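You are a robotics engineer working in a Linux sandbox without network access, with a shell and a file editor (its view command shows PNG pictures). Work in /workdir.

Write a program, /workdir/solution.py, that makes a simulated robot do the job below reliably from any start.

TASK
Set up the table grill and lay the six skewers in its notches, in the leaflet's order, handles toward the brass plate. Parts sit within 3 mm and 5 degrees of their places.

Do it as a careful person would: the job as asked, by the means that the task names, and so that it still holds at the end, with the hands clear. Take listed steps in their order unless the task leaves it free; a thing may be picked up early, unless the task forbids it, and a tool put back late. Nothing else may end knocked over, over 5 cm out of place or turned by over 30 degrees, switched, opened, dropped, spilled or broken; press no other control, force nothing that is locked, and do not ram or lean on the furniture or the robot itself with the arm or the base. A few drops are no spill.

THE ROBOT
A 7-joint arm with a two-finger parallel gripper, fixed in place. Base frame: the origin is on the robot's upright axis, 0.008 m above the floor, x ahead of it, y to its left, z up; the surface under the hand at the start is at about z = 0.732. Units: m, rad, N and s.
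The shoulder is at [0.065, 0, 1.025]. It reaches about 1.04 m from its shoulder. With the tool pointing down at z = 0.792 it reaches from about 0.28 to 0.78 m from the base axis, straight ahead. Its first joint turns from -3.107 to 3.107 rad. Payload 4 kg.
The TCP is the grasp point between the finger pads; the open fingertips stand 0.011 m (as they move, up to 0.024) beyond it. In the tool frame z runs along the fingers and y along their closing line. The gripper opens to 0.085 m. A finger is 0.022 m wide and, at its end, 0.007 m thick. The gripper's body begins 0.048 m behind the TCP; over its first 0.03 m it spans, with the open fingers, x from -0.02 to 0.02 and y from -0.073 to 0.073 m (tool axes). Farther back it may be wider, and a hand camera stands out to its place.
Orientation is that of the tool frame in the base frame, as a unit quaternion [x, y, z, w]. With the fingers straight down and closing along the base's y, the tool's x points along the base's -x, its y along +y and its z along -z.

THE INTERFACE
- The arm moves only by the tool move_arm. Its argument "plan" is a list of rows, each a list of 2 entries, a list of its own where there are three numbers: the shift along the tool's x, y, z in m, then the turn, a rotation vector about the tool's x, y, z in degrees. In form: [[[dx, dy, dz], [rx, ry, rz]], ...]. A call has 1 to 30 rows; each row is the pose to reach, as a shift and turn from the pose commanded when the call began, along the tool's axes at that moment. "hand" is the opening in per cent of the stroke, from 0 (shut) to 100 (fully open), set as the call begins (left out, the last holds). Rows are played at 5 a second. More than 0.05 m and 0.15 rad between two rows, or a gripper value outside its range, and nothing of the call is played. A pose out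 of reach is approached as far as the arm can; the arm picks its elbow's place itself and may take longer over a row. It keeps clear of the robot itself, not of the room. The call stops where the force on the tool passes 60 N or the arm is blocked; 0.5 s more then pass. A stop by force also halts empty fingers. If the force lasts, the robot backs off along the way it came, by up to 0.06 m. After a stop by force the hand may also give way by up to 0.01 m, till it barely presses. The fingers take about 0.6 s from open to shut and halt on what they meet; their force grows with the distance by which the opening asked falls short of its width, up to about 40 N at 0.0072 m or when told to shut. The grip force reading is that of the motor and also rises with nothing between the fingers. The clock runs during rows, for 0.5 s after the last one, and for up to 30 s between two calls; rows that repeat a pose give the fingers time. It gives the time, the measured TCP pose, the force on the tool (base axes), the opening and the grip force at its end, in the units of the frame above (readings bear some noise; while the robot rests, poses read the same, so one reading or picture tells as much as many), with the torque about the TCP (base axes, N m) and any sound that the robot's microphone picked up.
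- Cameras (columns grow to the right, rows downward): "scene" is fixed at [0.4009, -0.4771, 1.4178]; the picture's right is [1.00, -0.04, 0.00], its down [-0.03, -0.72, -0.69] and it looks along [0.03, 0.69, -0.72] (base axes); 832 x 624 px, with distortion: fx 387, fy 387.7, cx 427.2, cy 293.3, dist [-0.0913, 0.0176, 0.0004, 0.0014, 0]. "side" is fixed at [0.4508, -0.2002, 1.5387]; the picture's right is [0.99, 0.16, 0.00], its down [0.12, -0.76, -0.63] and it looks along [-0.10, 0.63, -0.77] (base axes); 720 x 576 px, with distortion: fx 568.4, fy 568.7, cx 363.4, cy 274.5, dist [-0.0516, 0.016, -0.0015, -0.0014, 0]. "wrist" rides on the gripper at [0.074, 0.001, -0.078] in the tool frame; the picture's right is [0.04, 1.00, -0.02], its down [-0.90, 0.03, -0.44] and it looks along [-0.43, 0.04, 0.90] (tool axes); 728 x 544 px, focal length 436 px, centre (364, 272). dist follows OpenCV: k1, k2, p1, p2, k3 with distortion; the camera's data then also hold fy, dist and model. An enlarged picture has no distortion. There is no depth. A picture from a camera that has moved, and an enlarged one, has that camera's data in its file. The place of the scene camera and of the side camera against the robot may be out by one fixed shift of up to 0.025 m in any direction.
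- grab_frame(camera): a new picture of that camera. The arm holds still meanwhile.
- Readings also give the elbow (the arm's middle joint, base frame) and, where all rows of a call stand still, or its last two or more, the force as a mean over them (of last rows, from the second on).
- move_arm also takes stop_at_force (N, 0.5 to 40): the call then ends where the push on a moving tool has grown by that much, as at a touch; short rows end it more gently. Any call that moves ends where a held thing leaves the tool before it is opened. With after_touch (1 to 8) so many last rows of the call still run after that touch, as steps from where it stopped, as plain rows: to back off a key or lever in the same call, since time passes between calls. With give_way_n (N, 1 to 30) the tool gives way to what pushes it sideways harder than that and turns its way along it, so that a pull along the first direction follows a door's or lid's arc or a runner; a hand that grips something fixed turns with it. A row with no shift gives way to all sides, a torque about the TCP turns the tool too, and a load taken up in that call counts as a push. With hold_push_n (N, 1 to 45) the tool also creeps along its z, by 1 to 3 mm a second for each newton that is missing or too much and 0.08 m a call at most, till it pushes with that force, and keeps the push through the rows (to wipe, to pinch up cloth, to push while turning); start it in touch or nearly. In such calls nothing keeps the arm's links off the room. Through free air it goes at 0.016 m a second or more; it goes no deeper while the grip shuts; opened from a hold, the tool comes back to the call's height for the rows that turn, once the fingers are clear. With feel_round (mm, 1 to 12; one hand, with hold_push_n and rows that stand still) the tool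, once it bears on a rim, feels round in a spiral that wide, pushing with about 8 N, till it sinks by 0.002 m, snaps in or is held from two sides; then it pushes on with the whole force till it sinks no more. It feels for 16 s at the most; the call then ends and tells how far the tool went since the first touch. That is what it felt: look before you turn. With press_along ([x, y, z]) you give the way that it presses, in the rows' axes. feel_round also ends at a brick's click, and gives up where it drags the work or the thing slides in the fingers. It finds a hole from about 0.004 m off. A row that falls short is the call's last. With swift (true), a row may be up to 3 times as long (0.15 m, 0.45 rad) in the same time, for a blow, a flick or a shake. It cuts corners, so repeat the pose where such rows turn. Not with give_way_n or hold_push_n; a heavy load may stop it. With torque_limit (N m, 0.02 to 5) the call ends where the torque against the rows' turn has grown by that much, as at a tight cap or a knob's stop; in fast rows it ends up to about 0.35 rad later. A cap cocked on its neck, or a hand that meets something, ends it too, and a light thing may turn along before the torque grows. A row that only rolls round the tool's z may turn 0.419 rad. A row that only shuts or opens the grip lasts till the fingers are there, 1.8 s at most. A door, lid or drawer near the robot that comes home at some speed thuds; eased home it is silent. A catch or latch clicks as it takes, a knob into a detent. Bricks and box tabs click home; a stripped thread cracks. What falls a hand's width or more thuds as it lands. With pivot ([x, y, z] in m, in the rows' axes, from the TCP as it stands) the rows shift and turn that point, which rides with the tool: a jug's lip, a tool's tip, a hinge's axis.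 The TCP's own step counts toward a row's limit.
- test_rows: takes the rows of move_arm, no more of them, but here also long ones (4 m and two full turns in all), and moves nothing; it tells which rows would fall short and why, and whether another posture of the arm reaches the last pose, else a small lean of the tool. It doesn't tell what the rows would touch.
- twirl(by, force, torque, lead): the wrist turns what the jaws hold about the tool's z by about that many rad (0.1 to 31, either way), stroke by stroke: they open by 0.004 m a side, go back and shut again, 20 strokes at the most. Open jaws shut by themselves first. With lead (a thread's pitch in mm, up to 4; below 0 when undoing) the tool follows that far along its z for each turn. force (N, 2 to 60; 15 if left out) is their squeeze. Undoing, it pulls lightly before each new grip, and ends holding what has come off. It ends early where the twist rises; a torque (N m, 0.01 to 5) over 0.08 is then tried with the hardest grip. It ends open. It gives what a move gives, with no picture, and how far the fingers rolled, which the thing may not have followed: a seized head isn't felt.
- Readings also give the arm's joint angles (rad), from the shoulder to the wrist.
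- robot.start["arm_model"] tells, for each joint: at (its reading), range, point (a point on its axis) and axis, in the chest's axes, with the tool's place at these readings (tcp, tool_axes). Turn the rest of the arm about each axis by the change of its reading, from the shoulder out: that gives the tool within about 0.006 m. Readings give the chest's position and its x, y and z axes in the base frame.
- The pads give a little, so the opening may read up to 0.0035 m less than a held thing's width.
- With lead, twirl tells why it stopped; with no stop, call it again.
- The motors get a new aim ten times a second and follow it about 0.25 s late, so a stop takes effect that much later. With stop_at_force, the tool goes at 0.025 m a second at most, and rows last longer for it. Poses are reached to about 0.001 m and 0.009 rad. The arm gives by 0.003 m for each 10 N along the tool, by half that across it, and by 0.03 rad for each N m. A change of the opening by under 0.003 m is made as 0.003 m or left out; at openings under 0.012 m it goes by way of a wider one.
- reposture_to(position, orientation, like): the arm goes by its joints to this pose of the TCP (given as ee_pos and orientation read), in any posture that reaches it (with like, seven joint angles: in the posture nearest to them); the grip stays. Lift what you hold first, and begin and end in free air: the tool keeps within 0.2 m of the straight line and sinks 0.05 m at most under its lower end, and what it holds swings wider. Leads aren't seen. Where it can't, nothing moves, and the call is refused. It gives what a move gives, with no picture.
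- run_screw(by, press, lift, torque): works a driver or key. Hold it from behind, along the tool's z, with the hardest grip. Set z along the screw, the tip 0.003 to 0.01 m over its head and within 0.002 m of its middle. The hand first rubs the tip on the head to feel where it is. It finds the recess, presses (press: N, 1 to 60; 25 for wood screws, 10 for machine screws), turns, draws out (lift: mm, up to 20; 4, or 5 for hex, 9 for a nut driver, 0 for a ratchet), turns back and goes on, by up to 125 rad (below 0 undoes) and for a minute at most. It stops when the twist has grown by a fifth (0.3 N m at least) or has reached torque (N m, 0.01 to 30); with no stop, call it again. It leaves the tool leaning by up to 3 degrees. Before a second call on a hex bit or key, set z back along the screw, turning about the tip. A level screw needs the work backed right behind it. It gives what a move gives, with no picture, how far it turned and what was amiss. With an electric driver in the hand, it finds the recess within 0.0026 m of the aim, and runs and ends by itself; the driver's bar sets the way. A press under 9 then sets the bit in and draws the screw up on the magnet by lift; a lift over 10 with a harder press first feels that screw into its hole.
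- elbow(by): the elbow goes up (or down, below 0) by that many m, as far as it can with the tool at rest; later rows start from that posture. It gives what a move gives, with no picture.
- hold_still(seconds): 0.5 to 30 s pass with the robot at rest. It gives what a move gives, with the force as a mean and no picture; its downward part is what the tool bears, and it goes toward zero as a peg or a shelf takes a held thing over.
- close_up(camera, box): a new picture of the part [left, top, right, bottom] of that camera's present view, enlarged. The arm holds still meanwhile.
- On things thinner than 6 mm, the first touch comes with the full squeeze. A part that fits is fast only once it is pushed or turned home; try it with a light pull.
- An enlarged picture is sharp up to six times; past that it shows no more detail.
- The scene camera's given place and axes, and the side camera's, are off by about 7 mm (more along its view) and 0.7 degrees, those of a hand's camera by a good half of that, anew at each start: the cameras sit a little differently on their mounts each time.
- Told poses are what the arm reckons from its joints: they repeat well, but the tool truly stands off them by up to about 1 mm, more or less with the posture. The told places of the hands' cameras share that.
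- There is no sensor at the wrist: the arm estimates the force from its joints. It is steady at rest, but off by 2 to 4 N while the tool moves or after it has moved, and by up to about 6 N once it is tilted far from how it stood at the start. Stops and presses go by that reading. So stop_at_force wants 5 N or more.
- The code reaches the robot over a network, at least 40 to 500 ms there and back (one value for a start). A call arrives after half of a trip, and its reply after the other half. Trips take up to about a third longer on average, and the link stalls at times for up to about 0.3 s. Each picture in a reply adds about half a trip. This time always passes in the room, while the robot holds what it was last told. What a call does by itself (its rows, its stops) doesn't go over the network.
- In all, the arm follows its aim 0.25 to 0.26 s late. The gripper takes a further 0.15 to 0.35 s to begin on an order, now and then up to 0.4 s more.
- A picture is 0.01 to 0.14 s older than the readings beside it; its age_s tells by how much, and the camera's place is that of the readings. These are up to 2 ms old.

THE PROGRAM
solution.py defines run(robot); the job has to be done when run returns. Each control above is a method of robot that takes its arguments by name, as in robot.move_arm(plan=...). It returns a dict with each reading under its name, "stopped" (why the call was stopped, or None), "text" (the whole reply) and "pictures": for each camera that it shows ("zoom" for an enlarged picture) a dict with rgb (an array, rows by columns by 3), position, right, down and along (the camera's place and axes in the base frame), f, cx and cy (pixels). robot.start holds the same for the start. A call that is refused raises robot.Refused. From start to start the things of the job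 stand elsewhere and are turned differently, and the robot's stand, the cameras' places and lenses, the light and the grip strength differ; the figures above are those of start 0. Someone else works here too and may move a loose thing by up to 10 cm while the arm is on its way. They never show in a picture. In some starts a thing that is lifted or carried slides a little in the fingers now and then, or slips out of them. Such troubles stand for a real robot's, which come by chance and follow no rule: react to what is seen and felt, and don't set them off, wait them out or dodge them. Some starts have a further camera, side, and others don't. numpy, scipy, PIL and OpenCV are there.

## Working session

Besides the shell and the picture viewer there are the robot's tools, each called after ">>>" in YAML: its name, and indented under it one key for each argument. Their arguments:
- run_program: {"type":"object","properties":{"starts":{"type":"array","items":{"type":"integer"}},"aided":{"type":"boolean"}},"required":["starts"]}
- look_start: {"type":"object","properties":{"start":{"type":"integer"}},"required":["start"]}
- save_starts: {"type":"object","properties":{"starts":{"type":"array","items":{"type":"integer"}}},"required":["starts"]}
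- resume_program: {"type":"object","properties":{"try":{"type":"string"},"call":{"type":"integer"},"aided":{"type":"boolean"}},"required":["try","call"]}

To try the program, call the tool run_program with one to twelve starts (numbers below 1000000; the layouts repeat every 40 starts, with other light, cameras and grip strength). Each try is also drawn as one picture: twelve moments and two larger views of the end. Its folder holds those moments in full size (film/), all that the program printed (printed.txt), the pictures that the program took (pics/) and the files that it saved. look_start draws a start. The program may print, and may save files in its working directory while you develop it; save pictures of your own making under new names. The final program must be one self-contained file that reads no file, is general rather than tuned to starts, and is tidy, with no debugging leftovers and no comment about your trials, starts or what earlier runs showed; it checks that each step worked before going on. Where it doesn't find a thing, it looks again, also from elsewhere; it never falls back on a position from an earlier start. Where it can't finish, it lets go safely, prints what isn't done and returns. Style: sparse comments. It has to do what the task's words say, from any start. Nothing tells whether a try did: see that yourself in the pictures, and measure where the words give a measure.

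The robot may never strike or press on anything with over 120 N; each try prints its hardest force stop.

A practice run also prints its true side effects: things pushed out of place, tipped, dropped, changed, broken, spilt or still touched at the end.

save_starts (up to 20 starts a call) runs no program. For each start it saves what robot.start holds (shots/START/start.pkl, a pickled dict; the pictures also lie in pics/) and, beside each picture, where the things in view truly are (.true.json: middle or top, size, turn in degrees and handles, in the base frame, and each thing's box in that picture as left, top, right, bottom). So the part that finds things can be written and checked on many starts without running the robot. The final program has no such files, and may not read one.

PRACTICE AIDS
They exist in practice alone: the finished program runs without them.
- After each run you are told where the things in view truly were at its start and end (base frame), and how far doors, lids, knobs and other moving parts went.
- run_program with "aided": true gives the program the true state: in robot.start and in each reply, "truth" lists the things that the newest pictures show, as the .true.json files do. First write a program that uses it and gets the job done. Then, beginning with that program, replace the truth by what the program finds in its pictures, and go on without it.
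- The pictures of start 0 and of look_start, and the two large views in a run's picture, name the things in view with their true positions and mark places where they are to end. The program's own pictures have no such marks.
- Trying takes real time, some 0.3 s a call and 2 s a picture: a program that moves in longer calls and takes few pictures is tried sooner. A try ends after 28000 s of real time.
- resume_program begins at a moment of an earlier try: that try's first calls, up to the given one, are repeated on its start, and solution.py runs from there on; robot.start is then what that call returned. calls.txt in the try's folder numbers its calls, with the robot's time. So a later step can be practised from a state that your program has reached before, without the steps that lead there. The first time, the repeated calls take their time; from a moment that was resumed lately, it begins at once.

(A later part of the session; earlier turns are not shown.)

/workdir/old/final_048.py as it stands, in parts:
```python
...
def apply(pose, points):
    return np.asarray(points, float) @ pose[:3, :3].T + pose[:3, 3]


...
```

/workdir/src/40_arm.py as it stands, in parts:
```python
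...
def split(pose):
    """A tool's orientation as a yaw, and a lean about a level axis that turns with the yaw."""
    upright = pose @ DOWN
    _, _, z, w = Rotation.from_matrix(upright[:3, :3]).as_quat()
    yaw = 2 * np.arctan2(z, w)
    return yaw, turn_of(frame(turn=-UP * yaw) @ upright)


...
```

```bash
cd /workdir && cat src/70_job.py; cat dev/wrap.py; cat dev/d.sh
```

```text
# ---------------------------------------------------------------- the job

SEATED = {BASKET: (4, 4, 3, 2, 2, 2, 0), RAIL: (4, 4, 4, 0, 2, 2, 0), SKEWER: (4, 4, 0, 0, 0, 2, 0)}
# What a tipped rail becomes by a quarter turn about its length, and where that shape's origin lies.
ROLLED = {UPTURNED_RAIL: (FALLEN_RAIL, (0, 0, 13)), FALLEN_RAIL: (RAIL, (0, -13, 0))}


class Slot:
    """A place on the grill, in its mm, and the height from which a part has to enter it straight."""

    def __init__(self, name, shape, kind, place, yaw, entry):
        self.name, self.shape, self.kind = name, shape, kind
        self.place, self.yaw, self.entry = np.array(place), yaw, entry
        self.tries = self.mishaps = 0

    def due(self, grill):
        pose = grill.pose @ frame(self.place * MM * grill.scale, UP * self.yaw * DEG)
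        return Thing(self.shape, pose, grill.scale, kind=self.kind)


class Job:
    MOST_TRIES = 14

    def __init__(self, robot):
        self.arm = Arm(robot)
        self.scene = Scene(self.arm)
        self.slots, self.far_side = [], 1

    def prepare(self):
        self.arm.unfold()
        order, grill = self.scene.survey(), self.scene.grill
        self.far_side = np.sign(grill.pose[:3, 1] @ heading(self.arm.polar(grill.place)[1]))
        self.slots = [Slot(f"basket {i + 1}", BASKET, "basket", (x, 0, FLOOR), 90, RIM - FLOOR)
                      for i, x in enumerate((-BAY_X, BAY_X))]
        self.slots += [Slot(f"rail {i + 1}", RAIL, "rail", (0, self.far_side * y, RIM), 0, PIN_TOP - RIM)
                       for i, y in enumerate((PIN_Y, -PIN_Y))]
        self.slots += [Slot(f"skewer {i + 1} ({kind})", SKEWER, kind, (NOTCHES[i], 0, IN_NOTCH), 90,
                            RAIL_TOP - NOTCH_FLOOR) for i, kind in enumerate(order)]

    def make_room(self, thing):
        """Slide a long part away from what lies against it; tells whether that can be done."""
        scene, obstacles = self.scene, self.scene.obstacles(but=thing)

        def room(shift):
            points = thing.point([(x, shift, GRIPS[thing.shape].middle) for x in range(-110, 80, 10)])
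            return min(other.distance(points).min() for other in obstacles)

        shifts = [side * far for side in (1, -1) for far in range(8, 31, 2)
                  if min(room(side * near) for near in range(4, far + 1, 2)) > room(0)]
        grasp = choose_grasp(scene, thing, SLIDING_GRIPS[thing.shape])[0]
        perched = thing.shape is SKEWER and thing.place[2] > scene.table + 0.025
        if perched or room(0) > 0.035 or not shifts or not grasp:
            return False
        dbg('slide', max(shifts, key=room))
        Transfer(scene, thing, grasp).slide(max(shifts, key=room) * MM)
        return True

    def on_tabs(self, shape, facing):
        """The place on the baskets' tabs for a rail whose y points toward the robot (1) or away from it (-1)."""
        height = FLOOR + TAB_TOP + RESTING_HEIGHTS[shape][0]
        return Slot("tabs", shape, "rail", (0, 0, height), 90 + 90 * facing * self.far_side, 5)

    def stage(self, thing, slot):
        """The grip and place for a part's next move: a tipped rail is laid on the tabs and rolled upright there."""
        if thing.shape not in ROLLED:
            return GRIPS[thing.shape], slot
        if thing.shape is UPTURNED_RAIL and thing.pose[:2, 1] @ thing.place[:2] > 0:
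            thing.pose = thing.pose @ HALF_TURN
        ready = self.on_tabs(thing.shape, 1)
        shift, turn = apart(thing.pose, ready.due(self.scene.grill).pose)
        if shift > 10 * MM or turn > 10 * DEG:
            return GRIPS[thing.shape], ready
        thing.shape, origin = ROLLED[thing.shape]
        thing.pose = thing.pose @ frame(np.multiply(origin, MM * thing.scale), (-np.pi / 2, 0, 0))
        return CORNER_GRIPS[thing.shape], self.on_tabs(thing.shape, -1)

    def fill(self, slot):
        """Make one move toward filling a slot."""
        scene = self.scene
        for thing in scene.find(slot.kind, slot.due(scene.grill).place):
            dbg('==', slot.name, 'FALLEN' * (thing.shape is FALLEN_RAIL), chk(thing))
            grip, place = self.stage(thing, slot)
            due, entry = place.due(scene.grill).pose, place.entry * MM * scene.scale
            goals = [due @ frame(turn=UP * turn * DEG) for turn in range(0, 360, thing.shape.turns)]
            grasp, goal = choose_grasp(scene, thing, grip, goals, entry, max(slot.mishaps - 2, 0))
            cramped = not grasp or grasp.cost > CRAMPED and slot.tries < 4
            if cramped and thing.shape in SLIDING_GRIPS and self.make_room(thing):
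                return
            if grasp:
                Transfer(scene, thing, grasp, inverse(scene.grill.pose) @ goal, entry).carry()
                return
        slot.tries += self.MOST_TRIES // 2
        raise Trouble("no such part was found that the hand can take")

    def expect_rails(self):
        """Give the grill's shape the rails that have been set on it."""
        scene = self.scene
        scene.grill.shape = grill_shape([
            slot.place[1] for slot in self.slots if slot.shape is RAIL
            and (slot in scene.placed or any(coincide(thing, slot.due(scene.grill)) for thing in scene.loose))])

    def review(self, shape):
        """Look which of the slots for this shape hold their parts true."""
        scene = self.scene
        self.expect_rails()
        views = scene.look_at_grill()
        scene.placed = {slot: slot.due(scene.grill) for slot in scene.placed}
        for slot in (slot for slot in self.slots if slot.shape is shape and slot.tries):
            due = slot.due(scene.grill)
            part = fit_lengthwise(views, due, SEATED[shape])
            error, there = inverse(due.pose) @ part.pose, scene.is_there(views, part, 0.1)
            limit = 2.7 if slot in scene.placed or slot.tries > 2 else 2.0
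            dbg('review', slot.name, (error[:3, 3] * 1e3).round(1), (turn_of(error) / DEG).round(1), chk(part))
            if (there and np.hypot(*error[:2, 3]) < limit * MM and abs(error[2, 3]) < 4 * MM
                    and np.linalg.norm(turn_of(error)) < (1.5 if shape is RAIL else 3.5) * DEG):
                scene.placed[slot] = due
                scene.loose = [thing for thing in scene.loose if not coincide(thing, due)]
            elif scene.placed.pop(slot, None) or there:
                dbg('NOT IN PLACE', slot.name)
                scene.note([part if there else due])

    def open_slots(self):
        return [slot for slot in self.slots if slot not in self.scene.placed]

    def work(self):
        for shape in (BASKET, RAIL, SKEWER):
            while todo := [s for s in self.open_slots() if s.shape is shape and s.tries < self.MOST_TRIES]:
                slot = todo[0]
                slot.tries += 1
                try:
                    self.fill(slot)
                except Trouble as trouble:
                    print(f"{slot.name}: {trouble}.")
                    slot.mishaps += 1
                    dbg('TROUBLE', trouble)
                self.review(shape)
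            if any(slot.shape is shape for slot in self.open_slots()):
                raise Trouble(f"not every {shape.name} could be placed")


def run(robot):
    job = Job(robot)
    try:
        job.prepare()
        job.work()
        print("The grill is set up and the six skewers lie in its notches.")
    except Trouble as trouble:
        undone = ", ".join(slot.name for slot in job.open_slots()) if job.slots else "the whole job"
        print(f"Stopped: {trouble}. Not done: {undone or 'the last check'}.")
    with contextlib.suppress(Trouble):
        job.arm.move(job.arm.within_reach(raised(job.arm.aim, 0.06)))


# ---- dev wrapper
import pickle as _pickle, time as _time, sys as _sys
_run = run
def truth_things(T,k=None):
    out=[]
    for t in T or []:
        n=t['name']
        sh=GRILL if n=='table grill' else BASKET if 'basket' in n else RAIL if 'rail' in n else SKEWER if 'skewer' in n else None
        if sh is None: continue
        if sh is SKEWER: P=frame(t['centre'],UP*(t['yaw']+90+180*(t['tilt']>90))*DEG)@frame((0.0255*k,0,0))
        else: P=frame([*t['centre'][:2],t['foot_top_z'][0]],UP*(t['yaw']+90*(sh is BASKET))*DEG)
        out.append(Thing(sh,P,k,kind=n.split()[0] if sh is SKEWER else None));out[-1].tilt=t['tilt'];out[-1].raw=t
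    return out
def chk(a):
    s = '%s s%.2f v%.2f' % (a.kind, a.support, a.seen)
    T = [t for t in truth_things(_L.truth, _L.k or 1) if t.shape.name == a.shape.name] 
    T += [t for t in _L.old if t.shape.name == a.shape.name and all(np.linalg.norm(u.place - a.place) > 0.03 for u in T)]
    if not T: return s + ' @%s' % np.r_[a.place * 1e3, yaw_of(a.pose) / DEG].round(1)
    t = min(T, key=lambda t: np.linalg.norm(t.place - a.place))
    d = inverse(t.pose) @ a.pose; y = wrap(yaw_of(d) * 360 / a.shape.turns) * a.shape.turns / 360
    return s + ' err%s%s%s' % (np.r_[d[:3, 3] * 1e3, y / DEG].round(1), ' tilt%d' % t.tilt if t.tilt else '', '' if t.kind == a.kind else ' WRONG KIND')
class _Log:
    def __init__(s, robot):
        s._r = robot; s.start = robot.start; s.Refused = robot.Refused; s.log = []; s.n = 0; s.truth = s.k = None; s.old = []; s.lines = []
        s._add('start', {}, robot.start)
    def _add(s, name, kw, r):
        f = _sys._getframe(2); st = []
        while f and f.f_code.co_name != 'run': st.append(f.f_code.co_name); f = f.f_back
        e = {k: v for k, v in r.items() if k != 'pictures'}
        e['pictures'] = {k: {a: b for a, b in v.items() if a != 'rgb'} for k, v in r.get('pictures', {}).items()}
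        s.log.append(dict(name=name, kw=kw, reply=e, stack=[x for x in st[::-1] if x[0] != '<'], n=s.n, t=_time.time()))
        if r.get('truth'):
            s.truth = r['truth']
            for t in s.truth:
                if t['name'] == 'table grill' and not s.k: s.k = t['size'][0] / 0.3
            if s.n < 35 and s.k and e['pictures']: s.old += truth_things(s.truth, s.k)
        if r.get('stopped'): s.lines.append('[%d] STOP %s %s' % (s.n, r['stopped'][:70], s.log[-1]['stack'][-4:]))
        for l in r.get('text', '').split('\n'):
            if 'sound' in l or 'heard' in l: s.lines.append('[%d] SOUND %s' % (s.n, l[:200]))
    def __getattr__(s, name):
        def call(**kw):
            s.n += 1
            try: r = getattr(s._r, name)(**kw)
            except s.Refused as e: s.n -= 1; dbg('REFUSED', name, e); raise
            s._add(name, kw, r); return r
        return call
def dbg(*a, sep=' '): _L.lines.append(('[%d] ' % _L.n + sep.join(map(str, a))).replace('np.float64', ''))
def run(robot):
    global _L
    _L = _Log(robot); t = _time.time(); c = _time.process_time()
    np.set_printoptions(suppress=True, linewidth=200)
    _cal = calibrate
    def _save(views):
        r = _cal(views); np.save('corr.npy', r[0]); return r
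    globals()['calibrate'] = _save
    try: _run(_L)
    finally:
        _pickle.dump(_L.log, open('log.pkl', 'wb'))
        open('dbg.txt', 'w').write('\n'.join(_L.lines) + '\n')
        print('real %.0f s, cpu %.0f s, %d calls' % (_time.time() - t, _time.process_time() - c, _L.n))
#!/bin/bash
# d.sh run from to [grep -v pattern]
awk -F'[][]' -v a=$2 -v b=$3 '{ if (substr($0,1,1)=="[") p=($2+0>=a && $2+0<=b); if (p) print}' /workdir/runs/$1/dbg.txt | grep -v "${4:-^$}" | sed 's/  */ /g; s/stopped in //; s/the force on the tool changed by as much as was aske\?/force/' | cut -c1-150
```

```bash
cd /workdir && cat src/60_grasp.py; python - <<'E'
L=[l.split() for l in open('runs/048_start4032/calls.txt')]
s=''
for l in L[120:520]:
    s+={'move_arm':'m','hold_still':'h','grab_frame':'G'}.get(l[3],'?')
    if int(l[0])%50==0: s+='[%s %s]\n'%(l[0],l[1])
print(s)
E
```

```text
# ---------------------------------------------------------------- choosing a grasp

# The fingers close along a part's y and reach down to a floor. In its own mm and degrees, best choices first.
Grip = namedtuple("Grip", "width middle floors spots plays leans rolls tilts")
LEANS = range(-24, 25, 6)
GRIPS = {BASKET: Grip(14, 36, (30,), (0,), (22,), LEANS, (0,), [(0, 0, 0)]),
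         RAIL: Grip(14, 10, (4, 12), either_way(40), (20, 8), LEANS, either_way(8, 16),
                    [(angle, 0, 0) for angle in either_way(1.5, 3, 4, 5, 6)]),
         FALLEN_RAIL: Grip(26, 2, (-3, 0), either_way(40), (20, 8), LEANS, (0,),
                           [(angle, 0, 0) for angle in either_way(5)]),
         UPTURNED_RAIL: Grip(14, 16, (8, 16, 20), either_way(40), (20, 8, 4), LEANS, either_way(8, 16),
                             [(angle, 0, 0) for angle in either_way(3)]),
         SKEWER: Grip(2 * FOOD_R, 0, (-7.5, -4), (-14, -20, -8, -26, -2), (8, 4.5), range(-42, 43, 6),
                      either_way(7, 14), [(0, angle, 0) for angle in either_way(3, 6)])}
CORNER_TILTS = [(angle, 0, 0) for angle in either_way(4, 8, 12)[1:]]
CORNER_GRIPS = {RAIL: Grip(29, 13, (-6.5,), (0,), (9,), (0,), (50, -50), CORNER_TILTS),
                FALLEN_RAIL: Grip(29, 0, (-19,), (0,), (9,), (0,), (40, -40, 46, -46), CORNER_TILTS)}
SLIDING_GRIPS = {shape: Grip(0, top, (top,), either_way(40), (0,), LEANS, (0,), [])
                 for shape, top in ((RAIL, RAIL_TOP), (FALLEN_RAIL, 7), (UPTURNED_RAIL, RAIL_TOP))}
SLIDING_GRIPS[SKEWER] = Grip(2 * HANDLE_R, 0, (-6, -3), (-92, -110), (12, 7), range(-36, 37, 6), either_way(7, 14), [])

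# The tool's pose in the part's frame: as the fingers close, and once the part has lined up with their pads.
Grasp = namedtuple("Grasp", "cost hold settled pivot width opening grip")
IMPOSSIBLE, CRAMPED = 100, 30


@functools.lru_cache(None)
def hand_points(opening):
    """Points on the fingers, the gripper's body and the camera, in tool axes."""
    points = [a + (b - a) * share for hull in finger_hulls(opening)
              for a, b in itertools.combinations(hull, 2) for share in np.linspace(0, 1, 5)]
    points += [radius * heading(a * DEG) + z * UP for a in range(0, 360, 45)
               for radius, z in ((0.042, -0.09), (0.05, -0.16), (0.055, -0.24), (0.06, -0.32))]
    points += itertools.product((-0.075, 0.1), (-0.045, 0, 0.045), (-0.07, -0.13))
    return np.unique(np.round(points, 4), axis=0)


def grasps(thing, grip, variant):
    """All ways to apply a grip. Each variant prefers another floor and spot."""
    size = MM * thing.scale
    width = grip.width * size
    best_floor = np.take(grip.floors, variant, mode="wrap")
    best_spot = np.take(grip.spots[:3], variant // 2, mode="wrap")
    for yaw, floor, spot, lean, roll in itertools.product((0, 180), grip.floors, grip.spots, grip.leans, grip.rolls):
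        pivot = np.array([spot, 0, grip.middle]) * size
        hold = frame(pivot, (0, lean * DEG, 0)) @ frame(turn=UP * yaw * DEG) @ DOWN
        rolled = frame(turn=(roll * DEG, 0, 0), pivot=pivot)
        corners = apply(rolled @ hold, [(x, y, fingertip(width)) for x in (-0.011, 0.011)
                                        for y in (-width / 2 - 2 * MM, width / 2 + 2 * MM)])
        hold = drawn_back(hold, (corners[:, 2].min() - floor * size) / (rolled @ hold)[2, 2])
        cost = (lean / 30) ** 2 + (abs(roll) - abs(grip.rolls[0])) / 4 + abs(spot - best_spot) / 8
        cost += 3 * (floor != best_floor) + 5 * (spot not in grip.spots[:3])
        for narrowed, play in enumerate(grip.plays):
            yield Grasp(cost + narrowed, rolled @ hold, rolled @ hold if grip.tilts is CORNER_TILTS else hold,
                        pivot, width, width + play * MM, grip)


def strain(arm, tool):
    """What a tool pose costs for want of reach and of play in the wrist, and for its slant."""
    spare = min(arm.spare_reach(tool), np.linalg.norm(arm.wrist(tool) - arm.shoulder) - FOLDED)
    if spare < 0:
        return IMPOSSIBLE
    return (np.interp(spare, (0, 0.004, 0.02), (5, 1.5, 0)) + 8 * (1 + tool[2, 2])
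            + np.interp(abs(arm.twist(tool)) / DEG, (0, 160, 172, 180), (0, 0.3, 3, 8)))


def crowding(tool, opening, obstacles):
    """What a tool pose costs for want of room."""
    points = apply(tool, hand_points(opening))
    room = min(thing.distance(points).min() for thing in obstacles)
    return np.interp(room, (-0.006, -0.002, 0, 0.002, 0.006), (IMPOSSIBLE, CRAMPED, 10, 4, 0))


def choose_tilt(arm, grasp, goal, entry, obstacles):
    """The cost of setting a part down at a goal, and the tool's pose for it: tilted a little where reach is short."""
    best = IMPOSSIBLE, None
    for tilt in grasp.grip.tilts:
        tool = goal @ frame(turn=np.multiply(tilt, DEG), pivot=grasp.pivot) @ grasp.settled
        cost = np.linalg.norm(tilt) * (0.4 if grasp.grip.tilts is CORNER_TILTS else 3)
        if cost < best[0]:
            cost += strain(arm, raised(tool, entry + 4 * MM))
        if cost < best[0]:
            cost += crowding(tool, grasp.opening, obstacles)
        if cost < best[0]:
            best = cost, tool
    return best


def choose_grasp(scene, thing, grip, goals=(), entry=0.0, variant=0):
    """The best grasp, if any, for taking a part and setting it down at one of some goals, and that goal."""
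    arm, obstacles = scene.arm, scene.obstacles(but=thing)
    ground = np.clip(np.vstack(thing.boxes())[:, 2].min() + MM, scene.table, scene.table + PLATE_RIM * MM * scene.scale)
    options = [(grasp.cost + max(strain(arm, drawn_back(thing.pose @ grasp.hold, back)) for back in (0, 0.01)), grasp)
               for grasp in grasps(thing, grip, variant)]
    least, best = IMPOSSIBLE, (None, None)
    for cost, grasp in sorted(options, key=lambda option: option[0]):
        tool = thing.pose @ grasp.hold
        if cost >= least or apply(tool, hand_points(grasp.opening))[:, 2].min() < ground - MM:
            continue
        cost += crowding(tool, grasp.opening, obstacles)
        for goal in goals or [None]:
            total = cost + (choose_tilt(arm, grasp, goal, entry, obstacles)[0] if goals and cost < least else 0)
            if total < least:
                least, best = total, (grasp._replace(cost=total), goal)
    dbg('grasp', *(['cost %.1f yaw %d' % (least, round(split(best[0].hold)[0] / DEG)), (np.arcsin(best[0].hold[:2, 2]) / DEG).round(), (best[0].hold[:3, 3] * 1e3).round(), round(best[0].opening * 1e3)] if best[0] else []))
    return best
mmmhGmmhGmmhGmmmmhGmhGmhGmhGmm[150 259.5]
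hGmhGmmmhGmmhGmmhGmmmmhGmhGmhGmhGmmmhGmhGmhhhhmmhh[200 337.8]
hhmmhhhhmmhhhhmhhhhhhhhmmmmmhGmhGmhGmhGmhGmhGmmmhG[250 412.1]
mhGmhhhhmmhhhhmmhhhhmhhhhhhhhmmmmmhGmhGmhGmhGmhGmh[300 480.2]
GmmmhGmhGmhhhhmmhhhhmmhhhhmmhhhhmhhhhhhhhmmmmmhGmh[350 554.9]
GmhGmhGmhGmhGmmmhGmhGmhhhhmmhhhhmmhhhhmhhhhhhhhmmm[400 630.4]
mmhGmhGmhGmhGmhGmhGmmmhGmhGmhhhhmmhhhhmmhhhhmhhhhh[450 699.8]
hhhmmmmmhGmhGmhGmhGmhGmhGmmmhGmhGmhhhhmmhhhhmmhhhh[500 774.0]
mmhhhhmmhhhhmhhhhhhh
```

View /workdir/runs/048_start4032/film.png

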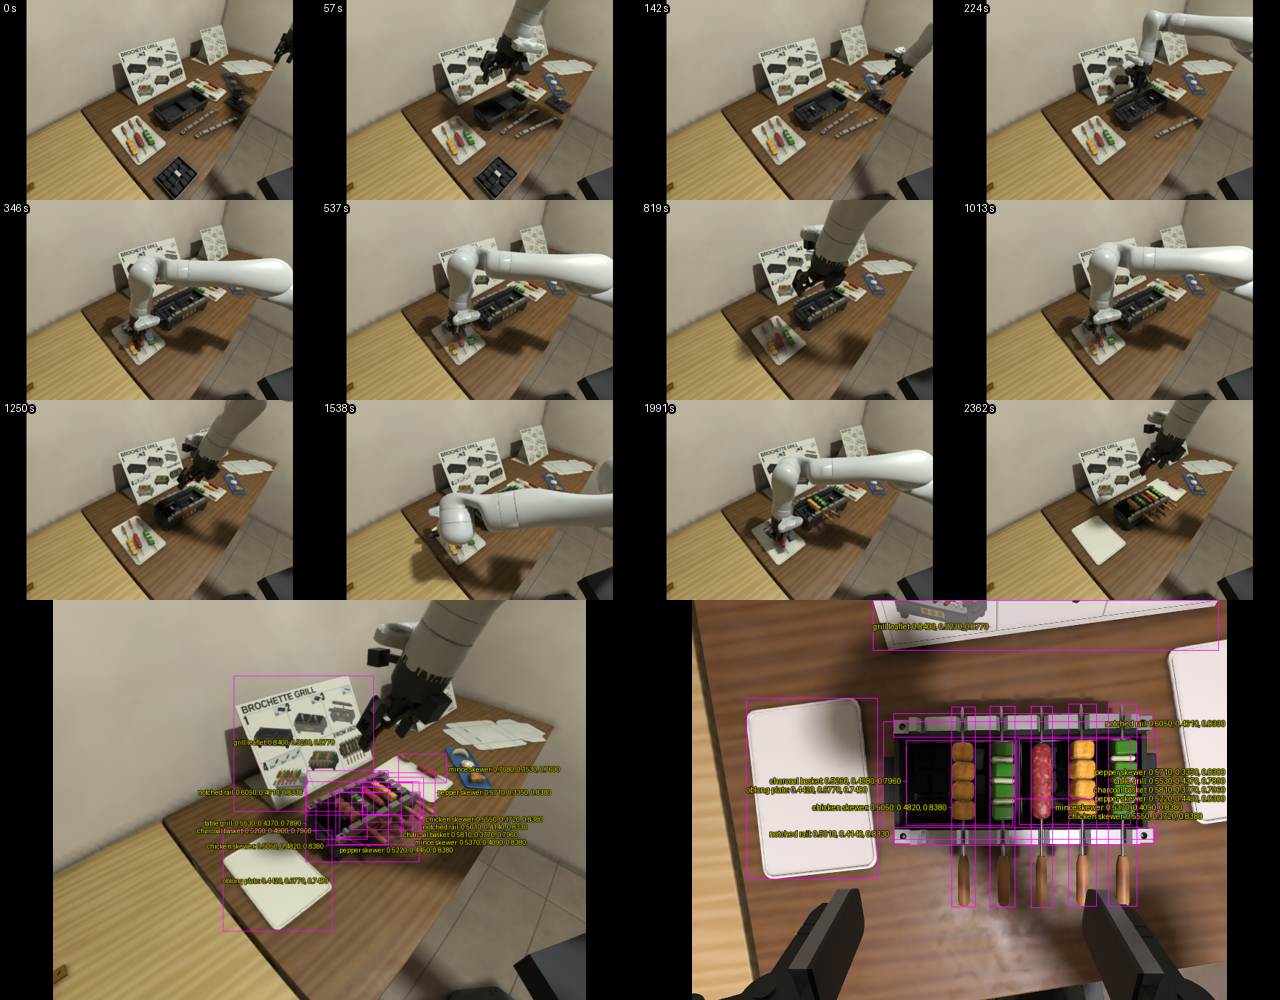

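```bash
cd /workdir && sed -n 186,226p runs/048_start4032/calls.txt | tr '\n' ';'; cat > solution.py <<'E'
def run(robot):
    r=robot.start
    print(r['text'][:900])
    for i in range(3):
        r=robot.hold_still(seconds=0.5); print(r['width'],r['gripper_force'],r['force'],r['ee_pos'])
    r=robot.grab_frame(camera='wrist')
    for t in r.get('truth') or []:
        if 'mince' in t['name']: print(t)
E
python - <<'E'
L=[l.split() for l in open('/workdir/runs/048_start4032/calls.txt')]
s=''.join({'move_arm':'m','hold_still':'h','grab_frame':'G'}.get(l[3],'?') for l in L)
import re
for m in re.finditer(r'G(mhhhhm+)*mhhhh(m+h*m+)',s):
    print(m.start()+1,m.group(0))
E
```

```text
186 320.2 s move_arm;187 321.4 s hold_still;188 321.6 s grab_frame;189 324.7 s move_arm;190 325.9 s hold_still;191 326.1 s grab_frame;192 328.2 s move_arm;193 329.4 s hold_still;194 330.6 s hold_still;195 331.8 s hold_still;196 333.0 s hold_still;197 334.1 s move_arm;198 335.4 s move_arm;199 336.6 s hold_still;200 337.8 s hold_still;201 339.0 s hold_still;202 340.3 s hold_still;203 341.6 s move_arm;204 342.9 s move_arm;205 344.1 s hold_still;206 345.3 s hold_still;207 346.5 s hold_still;208 347.7 s hold_still;209 349.0 s move_arm;210 350.3 s move_arm;211 351.7 s hold_still;212 352.9 s hold_still;213 354.1 s hold_still;214 355.3 s hold_still;215 357.0 s move_arm;216 358.2 s hold_still;217 359.4 s hold_still;218 360.7 s hold_still;219 361.9 s hold_still;220 363.1 s hold_still;221 364.3 s hold_still;222 365.5 s hold_still;223 366.7 s hold_still;224 368.0 s move_arm;225 369.5 s move_arm;226 376.4 s move_arm;191 Gmhhhhmmhhhhmmhhhhmmhhhhmhhhhhhhhmmmmm
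253 Gmhhhhmmhhhhmmhhhhmhhhhhhhhmmmmm
309 Gmhhhhmmhhhhmmhhhhmmhhhhmhhhhhhhhmmmmm
371 Gmhhhhmmhhhhmmhhhhmhhhhhhhhmmmmm
427 Gmhhhhmmhhhhmmhhhhmhhhhhhhhmmmmm
483 Gmhhhhmmhhhhmmhhhhmmhhhhmmhhhhmhhhhhhhhmmmmm
551 Gmhhhhmmhhhhmmhhhhmhhhhhhhhmmmmm
607 Gmhhhhmmhhhhmmhhhhmmhhhhmhhhhhhhhmmmmm
668 Gmhhhhmmhhhhmmhhhhmmhhhhmmhhhhmhhhhhhhhmmmmm
735 Gmhhhhmmhhhhmmhhhhmmhhhhmmhhhhmmhhhhmhhhhhhhhmmmmm
808 Gmhhhhmmhhhhmmhhhhhhhhmmmm
857 Gmhhhhmmhhhhmmhhhhmmhhhhmhhhhhhhhmmmmm
918 Gmhhhhmmhhhhmmhhhhmhhhhhhhhmmmmm
973 Gmhhhhmmhhhhmmhhhhmmhhhhmmhhhhmhhhhhhhhmmmmm
1154 Gmhhhhmmm
1196 Gmhhhhmmm
1237 Gmhhhhmmhhhhmmhhhhmmhhhhmmhhhhmhhhhhhhhmmmmm
1305 Gmhhhhmmhhhhmmhhhhmmhhhhmhhhhhhhhmmmmm
1367 Gmhhhhmmhhhhmmhhhhmhhhhhhhhmmmmm
1423 Gmhhhhmmhhhhmmhhhhmmhhhhmmhhhhmmhhhhmmm
1495 Gmhhhhmm
1535 Gmhhhhmm
```

>>> resume_program:
  try: "048_start4032"
  call: 215
  aided: true

```text
start 4032: the program ran to its end; ended at 361 s after 4 calls; force stops 0; side effects: the hand isn't clear of skewer kefta0; picture: runs/049_start4032/film.png
truly, at the start (base frame, m): table grill middle [0.553, 0.437, 0.789], turned -66.0 degrees; charcoal basket middle [0.238, 0.554, 0.77], turned -58.0 degrees; charcoal basket middle [0.548, 0.089, 0.77], turned -156.0 degrees; notched rail middle [0.473, 0.358, 0.758], turned -65.0 degrees; notched rail middle [0.418, 0.292, 0.758], turned -76.0 degrees; mince skewer middle [0.442, 0.678, 0.76], turned 108.0 degrees; chicken skewer middle [0.411, 0.711, 0.76], turned 109.0 degrees; pepper skewer middle [0.446, 0.636, 0.76], turned 110.0 degrees; mince skewer middle [0.768, 0.153, 0.76], turned 114.0 degrees; chicken skewer middle [0.751, 0.195, 0.76], turned 121.0 degrees; pepper skewer middle [0.701, 0.246, 0.76], turned -61.0 degrees; triangle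 pastry middle [0.692, -0.009, 0.758], turned -94.0 degrees; round biscuit middle [0.763, -0.031, 0.759], turned -106.0 degrees; long blue dish middle [0.763, -0.031, 0.749], turned -106.0 degrees; crescent pastry middle [0.842, -0.053, 0.76], turned -121.0 degrees; oblong plate middle [0.737, 0.199, 0.748], turned -57.0 degrees
truly, at the end (base frame, m): table grill middle [0.553, 0.437, 0.789], turned -66.0 degrees; charcoal basket middle [0.526, 0.498, 0.796], turned -66.0 degrees; charcoal basket middle [0.581, 0.377, 0.796], turned -66.0 degrees; notched rail middle [0.605, 0.461, 0.833], turned -66.0 degrees; notched rail middle [0.501, 0.414, 0.833], turned -66.0 degrees; mince skewer middle [0.441, 0.678, 0.76], turned 108.0 degrees; chicken skewer middle [0.411, 0.711, 0.76], turned 109.0 degrees; pepper skewer middle [0.446, 0.636, 0.76], turned 110.0 degrees; mince skewer middle [0.768, 0.153, 0.76], turned 114.0 degrees; chicken skewer middle [0.751, 0.195, 0.76], turned 121.0 degrees; pepper skewer middle [0.701, 0.246, 0.76], turned -61.0 degrees; oblong plate middle [0.442, 0.677, 0.748], turned -59.0 degrees; grill leaflet middle [0.84, 0.523, 0.877], turned -60.0 degrees
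clock: 357.0
ee_pos: [0.4351, 0.6737, 0.8091]
orientation: [-0.154, 0.985, 0.069, 0.04]
force: [0.0, -1.3, 1.2]
moment: [0.06, -0.07, 0.05]
width: 0.019
gripper_force: 0.2
joint angles: [0.981, 1.375, -0.737, 0.262, 0.714, 1.412, 2.297]
elbow: [0.2951, 0.3381, 1.111]
joints allow a turn about the tool's z of: [5.411, -0.698]
chest position: [0.0003, -0.0002, 1.0248]
chest axes: [[1.0, 0.0, 0.0], [0.0, 1.0, 0.0], [0.0, 0.0, 1.0]]
0.019 0.2 [0.2, -1.2, 1.3] [0.4353, 0.6734, 0.8087]
0.019 0.0 [0.2, -1.2, 1.1] [0.4353, 0.6734, 0.8088]
0.019 0.2 [0.0, -1.2, 1.1] [0.4353, 0.6734, 0.8088]
{'name': 'mince skewer', 'centre': [0.441, 0.678, 0.76], 'size': [0.021, 0.203, 0.021], 'yaw': 108.0, 'tilt': 0, 'foot_top_z': [0.749, 0.77]}
{'name': 'mince skewer', 'centre': [0.768, 0.153, 0.76], 'size': [0.021, 0.203, 0.021], 'yaw': 114.0, 'tilt': 0, 'foot_top_z': [0.749, 0.77]}
```

```bash
cd /workdir; cat > solution.py <<'E'
import numpy as np
from scipy.spatial.transform import Rotation
def run(robot):
    r=robot.start
    up=Rotation.from_quat(r['orientation']).inv().apply([0,0,1.])
    Z=[[[0,0,0],[0,0,0]]]
    w0=r['width']; print('start',w0,r['gripper_force'],r['force'],r['ee_pos'])
    def read(n):
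        R=[robot.hold_still(seconds=0.5) for _ in range(n)]
        return R[-1]['width'],[x['gripper_force'] for x in R],R[-1]['force']
    for c in (20.6,20.3,20.1,19.9,19.7,19.5,19.3,19.1,18.9,18.7):
        robot.move_arm(plan=Z,hand=c/.85); a=read(4)
        q=robot.move_arm(plan=[[list(up*.01),[0,0,0]]]); b=read(3)
        t=[t for t in robot.grab_frame(camera='wrist')['truth'] if 'mince' in t['name']][0]
        print(c,a,b,t['centre'],t['tilt'],t['size'],q['stopped'])
        robot.move_arm(plan=[[list(-up*.002*i),[0,0,0]] for i in range(1,6)])
        robot.move_arm(plan=Z,hand=29/.85)
E
grep -n "^STROKE\|STROKE =" src/*.py; grep -h "pinch" runs/0{24,25,26,32,36,47}_*/dbg.txt | awk '{print $3}' | cut -c1-4 | sort | uniq -c; for d in runs/047_start2031 runs/032_start1037; do grep "pinch\|== sk\|TROUBLE" $d/dbg.txt | cut -c1-110; done
```

```text
src/20_vision.py:4:STROKE = 0.085
    316 0.9
     16 1.07
      4 1.2
      1 1.28
      2 1.5
      1 1.53
      2 1.79
      2 2.09
      2 2.39
      2 2.69
      2 2.99
      2 3.29
      2 3.59
      2 3.89
      2 4.19
      2 4.49
      2 4.79
      4 stop
[185] == skewer 1 (mince)  mince s0.79 v1.00 err[ 0.1 -0.3  0.1 -0.5]
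[198] pinch 0.9 0.02 0.8666666666666667
[225] == skewer 2 (chicken)  chicken s0.78 v1.00 err[-0.1 -0.7  0.1 -0.7]
[237] pinch 0.9 0.02 1.1666666666666667
[265] == skewer 3 (pepper)  pepper s0.70 v1.00 err[0.4 1.1 0.1 0.4]
[277] pinch 0.9 0.02 1.7333333333333332
[302] == skewer 4 (mince)  mince s0.70 v1.00 err[0.4 1.9 0.1 0.5]
[314] pinch 0.9 0.02 0.7333333333333334
[340] == skewer 5 (chicken)  chicken s0.77 v1.00 err[-0.1  0.3  0.1 -0.1]
[352] pinch 0.9 0.02 1.1666666666666667
[380] == skewer 6 (pepper)  pepper s0.76 v1.00 err[0.2 0.4 0.1 0.2]
[392] pinch 0.9 0.0196 2.4
[190] == skewer 1 (mince)  mince s0.80 v1.00 err[ 0.4 -0.5  0.1  0. ]
[203] pinch 0.9 0.0207 1.3
[228] == skewer 2 (chicken)  chicken s0.77 v1.00 err[-0.1 -0.7  0.1  0.3]
[241] pinch 0.9 0.0213 0.7333333333333334
[268] == skewer 3 (pepper)  pepper s0.77 v1.00 err[ 0.2 -0.4  0.1  0. ]
[280] pinch 0.9 0.0207 2.233333333333333
[306] == skewer 4 (mince)  mince s0.80 v1.00 err[0.3 0.7 0.1 0.2]
[318] pinch 0.9 0.0207 0.6
[324] pinch 1.0762318570503617 0.0195 1.8
[349] == skewer 5 (chicken)  chicken s0.82 v1.00 err[-0.2 -0.3 -2.5  0.4]
[362] pinch 0.9 0.0204 4.666666666666666
[388] == skewer 6 (pepper)  pepper s0.72 v1.00 err[ 1.   0.3  0.1 -0.1]
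[400] pinch 0.9 0.0213 0.8666666666666667
```

>>> resume_program:
  try: "048_start4032"
  call: 191
  aided: true

```text
start 4032: the program ran to its end; ended at 472 s after 120 calls; force stops 0; side effects: skewer kefta0 broken; the hand isn't clear of skewer kefta0; picture: runs/050_start4032/film.png
truly, at the start (base frame, m): table grill middle [0.553, 0.437, 0.789], turned -66.0 degrees; charcoal basket middle [0.238, 0.554, 0.77], turned -58.0 degrees; charcoal basket middle [0.548, 0.089, 0.77], turned -156.0 degrees; notched rail middle [0.473, 0.358, 0.758], turned -65.0 degrees; notched rail middle [0.418, 0.292, 0.758], turned -76.0 degrees; mince skewer middle [0.442, 0.678, 0.76], turned 108.0 degrees; chicken skewer middle [0.411, 0.711, 0.76], turned 109.0 degrees; pepper skewer middle [0.446, 0.636, 0.76], turned 110.0 degrees; mince skewer middle [0.768, 0.153, 0.76], turned 114.0 degrees; chicken skewer middle [0.751, 0.195, 0.76], turned 121.0 degrees; pepper skewer middle [0.701, 0.246, 0.76], turned -61.0 degrees; triangle pastry middle [0.692, -0.009, 0.758], turned -94.0 degrees; round biscuit middle [0.763, -0.031, 0.759], turned -106.0 degrees; long blue dish middle [0.763, -0.031, 0.749], turned -106.0 degrees; crescent pastry middle [0.842, -0.053, 0.76], turned -121.0 degrees; oblong plate middle [0.737, 0.199, 0.748], turned -57.0 degrees
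truly, at the end (base frame, m): table grill middle [0.553, 0.437, 0.789], turned -66.0 degrees; charcoal basket middle [0.526, 0.498, 0.796], turned -66.0 degrees; charcoal basket middle [0.581, 0.377, 0.796], turned -66.0 degrees; notched rail middle [0.605, 0.461, 0.833], turned -66.0 degrees; notched rail middle [0.501, 0.414, 0.833], turned -66.0 degrees; mince skewer middle [0.442, 0.678, 0.76], turned 108.0 degrees; chicken skewer middle [0.411, 0.711, 0.76], turned 109.0 degrees; pepper skewer middle [0.446, 0.636, 0.76], turned 110.0 degrees; mince skewer middle [0.768, 0.153, 0.76], turned 114.0 degrees; chicken skewer middle [0.751, 0.195, 0.76], turned 121.0 degrees; pepper skewer middle [0.701, 0.246, 0.76], turned -61.0 degrees; oblong plate middle [0.442, 0.677, 0.748], turned -59.0 degrees; grill leaflet middle [0.84, 0.523, 0.877], turned -60.0 degrees
start 0.0255 0.0 [0.6, -0.6, 0.7] [0.4355, 0.6734, 0.7787]
20.6 (0.0211, [1.6, 1.8, 1.1, 1.8], [0.6, -0.8, 0.7]) (0.0207, [0.5, 0.4, 0.6], [-0.3, -0.1, 1.8]) [0.441, 0.678, 0.76] 2 [0.021, 0.203, 0.021] None
20.3 (0.0207, [1.6, 1.8, 2.4, 1.6], [-0.2, -1.2, 2.1]) (0.0204, [0.6, 0.4, 1.1], [0.1, -0.4, 1.7]) [0.44, 0.678, 0.766] 6 [0.021, 0.203, 0.021] stopped in row 1: the held thing left the tool; the commanded pose is now the measured one
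20.1 (0.0201, [2.3, 2.4, 2.3, 1.9], [1.0, 0.3, 0.7]) (0.0197, [2.2, 2.0, 2.0], [-0.8, -0.5, 1.8]) [0.44, 0.678, 0.77] 6 [0.021, 0.203, 0.021] None
19.9 (0.0201, [1.5, 1.6, 1.5, 1.4], [0.3, -0.4, 2.5]) (0.0201, [1.1, 0.9, 0.7], [-1.4, -0.6, 0.0]) [0.44, 0.678, 0.77] 6 [0.021, 0.203, 0.021] None
19.7 (0.0197, [2.7, 2.8, 2.8, 2.6], [0.2, 0.2, 4.1]) (0.0197, [2.6, 2.3, 2.9], [-1.1, -0.4, 1.3]) [0.442, 0.679, 0.77] 6 [0.021, 0.203, 0.021] None
19.5 (0.0201, [1.0, 1.7, 1.8, 1.0], [1.1, -0.7, 1.6]) (0.0201, [1.6, 1.4, 1.5], [-0.1, -0.2, 2.1]) [0.441, 0.678, 0.77] 6 [0.021, 0.203, 0.021] None
19.3 (0.0197, [2.1, 2.2, 2.2, 1.6], [0.9, -0.3, 3.8]) (0.0197, [1.4, 1.8, 2.0], [-0.5, 0.6, 1.5]) [0.442, 0.679, 0.771] 6 [0.021, 0.203, 0.021] None
19.1 (0.0197, [2.4, 2.6, 2.8, 2.6], [0.6, 0.1, 2.3]) (0.0197, [2.1, 2.7, 2.7], [0.2, 0.1, 0.4]) [0.442, 0.679, 0.77] 6 [0.021, 0.203, 0.021] None
18.9 (0.019, [0.5, 0.1, 0.0, 0.2], [0.7, -1.0, 1.4]) (0.019, [0.1, 0.1, 0.1], [-0.1, -0.6, 0.5]) [0.442, 0.679, 0.76] 0 [0.021, 0.203, 0.021] None
18.7 (0.019, [0.4, 0.0, 0.3, 0.6], [-0.2, 0.1, 0.9]) (0.019, [0.1, 0.0, 0.2], [-0.4, 1.5, 1.6]) [0.442, 0.678, 0.76] 0 [0.021, 0.203, 0.021] None
```

```bash
cd /workdir; cat > solution.py <<'E'
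def run(robot):
    r=robot.start
    print(r['text'][:1200])
    for i in range(4):
        r=robot.hold_still(seconds=0.5); print(r['width'],r['gripper_force'],r['force'],r['ee_pos'])
    r=robot.grab_frame(camera='wrist')
E
python - <<'E'
import pickle,glob,numpy as np
rows=[]
for f in sorted(glob.glob('runs/0*/log.pkl')):
    n=int(f[5:8])
    if n<24: continue
    try: L=pickle.load(open(f,'rb'))
    except Exception as e: continue
    try: lines=open(f.replace('log.pkl','dbg.txt')).read().split('\n')
    except: continue
    cur=None
    for l in lines:
        if '== ' in l:
            cur=[f[5:-8],l.split('==')[1][:22]] if 'skewer' in l else None
            if cur: rows.append(cur)
        elif cur and ' grasp ' in l: cur.append(' '.join(l.split()[2:]))
        elif cur and ' pinch ' in l and 'STOP' not in l:
            p=l.split(); cur.append('%.1f:%.1f:%.1f'%(float(p[2]),float(p[3])*1e3,float(p[4])))
        elif cur and 'TROUBLE' in l: cur.append(l.split('TROUBLE')[1][:14])
print(len(rows))
for r in rows:
    if 'mince' in r[1] and (len(r)>4): print(*r)
E
```

```text
370
024_start48  skewer 4 (mince)  min cost 5.2 yaw 0 [-18. 0.] [-5. 0. 19.] 24 0.9:18.9:0.0 1.2:18.9:0.0 1.5:18.9:0.1 1.8:17.7:0.0 2.1:17.7:0.0 2.4:17.7:0.1 2.7:16.7:0.1 3.0:16.7:0.1 3.3:16.7:0.0 3.6:16.7:0.1 3.9:15.5:0.1 4.2:15.5:0.1 4.5:15.5:0.1 4.8:14.9:0.1  the fingers c
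024_start48  skewer 4 (mince)  min cost 4.5 yaw 0 [-12. 0.] [-7. 0. 19.] 24 0.9:18.3:0.1 1.2:18.3:0.1 1.5:18.3:0.1 1.8:18.3:0.0 2.1:17.7:0.0 2.4:17.7:0.1 2.7:17.7:0.0 3.0:16.4:0.0 3.3:16.4:0.1 3.6:16.4:0.0 3.9:15.5:0.0 4.2:15.5:0.2 4.5:15.5:0.1 4.8:15.5:0.0  the fingers c
024_start75  skewer 1 (mince)  min cost 1.1 yaw 0 [0. 0.] [-11. 0. 17.] 24 0.9:19.1:0.4 1.2:19.7:1.1
024_start77  skewer 4 (mince)  min cost 6.0 yaw 0 [0. 0.] [12. 0. 17.] 26 0.9:21.3:0.9  it slipped ou
024_start77  skewer 4 (mince)  min cost 4.8 yaw 0 [0. 0.] [ 0. 0. 17.] 26 0.9:20.8:1.1  it slipped ou
024_start77  skewer 4 (mince)  min cost 3.0 yaw 0 [0. 0.] [ 0. 0. 17.] 26 0.9:21.3:0.9  it slipped ou
025_start117  skewer 4 (mince)  min cost 11.0 yaw -1 [-12. -14.] [-4. 5. 21.] 26 0.9:21.7:2.4  it slipped ou
025_start117  skewer 4 (mince)  min cost 77.0 yaw 3 [ 24. -13.] [-13. 6. 25.] 26 cost 3.7 yaw 180 [6. 0.] [-95. 0. 19.] 19  the fingers m
025_start117  skewer 4 (mince)  min cost 76.1 yaw -2 [-30. -6.] [ 6. 3. 24.] 26 cost 13.0 yaw 180 [-6. 7.] [-91. -2. 20.] 19  the fingers m
025_start87  skewer 1 (mince)  min cost 0.9 yaw 180 [-6. 0.] [-11. 0. 18.] 28 0.9:20.0:0.4 1.1:19.2:1.4
026_start112  skewer 1 (mince)  min cost 12.1 yaw 0 [-6. -7.] [-18. 2. 19.] 26 0.9:20.8:0.8  it slipped ou
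027_start72  skewer 1 (mince)  min cost 10.5 yaw 0 [-6. -7.] [-18. 2. 19.] 26 cost 2.2 yaw 180 [-30. 0.] [-81. 0. 21.] 24 0.9:20.4:2.0
032_start1026  skewer 1 (mince)  min cost 0.1 yaw 0 [0. 0.] [-13. 0. 17.] 28 0.9:19.6:0.0 1.1:19.6:0.1 1.3:18.3:0.0 1.5:20.0:2.8
032_start1037  skewer 4 (mince)  min cost 10.0 yaw -1 [-12. -14.] [-10. 5. 21.] 26 0.9:20.7:0.6 1.1:19.5:1.8
032_start156  skewer 1 (mince)  min cost 7.7 yaw 0 [-6. -7.] [-6. 2. 19.] 25 0.9:19.6:0.6 1.1:19.2:0.8
047_start2038  skewer 4 (mince)  min cost 3.8 yaw 180 [0. 0.] [-13. 0. 17.] 24 0.9:19.2:0.5 1.1:18.9:0.9
```

>>> resume_program:
  try: "048_start4032"
  call: 192
  aided: true

```text
start 4032: the program ran to its end; ended at 333 s after 5 calls; force stops 0; side effects: skewer kefta0 is still touched; picture: runs/051_start4032/film.png
truly, at the start (base frame, m): table grill middle [0.553, 0.437, 0.789], turned -66.0 degrees; charcoal basket middle [0.238, 0.554, 0.77], turned -58.0 degrees; charcoal basket middle [0.548, 0.089, 0.77], turned -156.0 degrees; notched rail middle [0.473, 0.358, 0.758], turned -65.0 degrees; notched rail middle [0.418, 0.292, 0.758], turned -76.0 degrees; mince skewer middle [0.442, 0.678, 0.76], turned 108.0 degrees; chicken skewer middle [0.411, 0.711, 0.76], turned 109.0 degrees; pepper skewer middle [0.446, 0.636, 0.76], turned 110.0 degrees; mince skewer middle [0.768, 0.153, 0.76], turned 114.0 degrees; chicken skewer middle [0.751, 0.195, 0.76], turned 121.0 degrees; pepper skewer middle [0.701, 0.246, 0.76], turned -61.0 degrees; triangle pastry middle [0.692, -0.009, 0.758], turned -94.0 degrees; round biscuit middle [0.763, -0.031, 0.759], turned -106.0 degrees; long blue dish middle [0.763, -0.031, 0.749], turned -106.0 degrees; crescent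 pastry middle [0.842, -0.053, 0.76], turned -121.0 degrees; oblong plate middle [0.737, 0.199, 0.748], turned -57.0 degrees
truly, at the end (base frame, m): table grill middle [0.553, 0.437, 0.789], turned -66.0 degrees; charcoal basket middle [0.526, 0.498, 0.796], turned -66.0 degrees; charcoal basket middle [0.581, 0.377, 0.796], turned -66.0 degrees; notched rail middle [0.605, 0.461, 0.833], turned -66.0 degrees; notched rail middle [0.501, 0.414, 0.833], turned -66.0 degrees; mince skewer middle [0.442, 0.678, 0.76], turned 108.0 degrees; chicken skewer middle [0.411, 0.711, 0.76], turned 109.0 degrees; pepper skewer middle [0.446, 0.636, 0.76], turned 110.0 degrees; mince skewer middle [0.768, 0.153, 0.76], turned 114.0 degrees; chicken skewer middle [0.751, 0.195, 0.76], turned 121.0 degrees; pepper skewer middle [0.701, 0.246, 0.76], turned -61.0 degrees; oblong plate middle [0.442, 0.677, 0.748], turned -59.0 degrees; grill leaflet middle [0.84, 0.523, 0.877], turned -60.0 degrees
clock: 328.2
ee_pos: [0.4356, 0.6733, 0.7787]
orientation: [-0.154, 0.985, 0.069, 0.04]
force: [0.5, -0.6, 0.6]
mean force: [0.65, -0.76, 0.68]
moment: [0.07, 0.09, 0.11]
width: 0.0207
gripper_force: 0.1
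joint angles: [0.963, 1.4, -0.738, 0.316, 0.724, 1.347, 2.276]
elbow: [0.302, 0.3361, 1.101]
joints allow a turn about the tool's z of: [5.411, -0.698]
chest position: [0.0003, -0.0002, 1.0248]
chest axes: [[1.0, 0.0, 0.0], [0.0, 1.0, 0.0], [0.0, 0.0, 1.0]]
stopped in row 1: the held thing left the tool; the commanded pose is now the measured one
0.0207 0.0 [0.7, -0.6, 0.7] [0.4357, 0.6732, 0.7787]
0.0207 0.0 [0.7, -0.6, 0.8] [0.4357, 0.6732, 0.7786]
0.0207 0.2 [0.6, -0.7, 0.5] [0.4357, 0.6732, 0.7786]
0.0207 0.5 [0.5, -0.6, 0.6] [0.4357, 0.6732, 0.7786]
```

```bash
cd /workdir; cp runs/050_start4032/solution.py solution.py && sed -i 's/for c in (20.6.*/for c in (20.15,19.95,19.75,19.5,19.2,19.0,18.85,18.6,18.4):/' solution.py; sed -n '/def note/,$p' src/50_scene.py
```

```text
    def note(self, found):
        self.loose = found + [t for t in self.loose if not any(coincide(t, other) for other in found)]

    def suspect(self, thing):
        """Note that a part may lie somewhere below this place."""
        below = self.level(thing.place, RESTING_HEIGHTS[thing.shape][0], yaw_of(thing.pose))
        if all(other.support or other.kind != thing.kind or apart(other.pose, below)[0] > 0.1 for other in self.loose):
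            self.loose.append(Thing(thing.shape, below, thing.scale, kind=thing.kind))

    def examine(self, guess):
        """Look closely where a loose part should be, and note what is there; gives the part if it lies as thought."""
        self.loose.remove(guess)
        middle = guess.point((-25 if guess.shape is SKEWER else 0, 0, 0))
        short, height = (0, 0.27) if guess.support else (0.06, 0.38)
        views = self.look_twice(middle - short * heading(self.arm.polar(middle)[1]), yaw_of(guess.pose), height)
        if guess.shape is not BASKET:
            self.note(self.spot(views[0], SKEWER if guess.shape is SKEWER else RAIL, 0.3))
        thing = self.refine(views, guess)
        dbg('examine', chk(thing))
        plain = self.is_loose(views, thing) and thing.support > thing.shape.sure + 0.12
        found = [thing] if plain else self.seek(views, guess.kind, [thing])
        self.note(found)
        if guess.support and not found:
            self.suspect(guess)
        return next((thing for thing in found if guess.support and np.linalg.norm(thing.place - guess.place) < 0.03
                     and abs(thing.pose[:3, 0] @ guess.pose[:3, 0]) > 0.9), None)

    def find(self, kind, near):
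        """Yield the loose parts of this kind, the nearest to a point first; then search the whole table for more."""
        offered = []
        for sweep in (None, *SWEEP):
            if sweep:
                azimuth = self.arm.polar(self.grill.place)[1] + sweep[1] * DEG
                point = self.level(self.arm.shoulder + sweep[0] * heading(azimuth), 0)[:3, 3]
                with contextlib.suppress(Trouble):
                    views = self.look_twice(point, azimuth, 0.38)
                    self.note(self.seek(views, kind) or self.seek(views[::-1], kind))
            for _ in range(6):
                guesses = [t for t in self.loose if t.kind == kind and not any(coincide(t, other) for other in offered)]
                guesses.sort(key=lambda t: np.linalg.norm(t.place - near) * bool(t.support))
                if guesses and (thing := self.examine(guesses[0])):
                    offered.append(thing)
                    yield thing
        self.slack = 0.08

    def look_at_grill(self):
        """Two views down on the grill, which is followed if it has been moved."""
        for height in (0.28, 0.4, 0.28):
            views = self.look_twice(self.grill.point((0, -25, RIM)), yaw_of(self.grill.pose) + np.pi / 2, height)
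            grill = fit(views, self.grill, (3, 3, 0, 0, 0, 1, 0))
            dbg('grill', chk(grill))
            if grill.support > 0.65:
                self.grill = grill
                return views
            guesses = search(views[0], self.palette, self.grill.shape, self.grill.pose, [self.scale], 3, 0.3,
                             yaws=np.arange(-60, 61, 3) * DEG)
            grill = best_seen([grill] + [fit(views, guess, FLAT) for guess in guesses])
            if grill.support > GRILL.sure:
                self.grill = grill
        if grill.support < GRILL.sure:
            raise Trouble("the grill is not to be seen")
        return views
```

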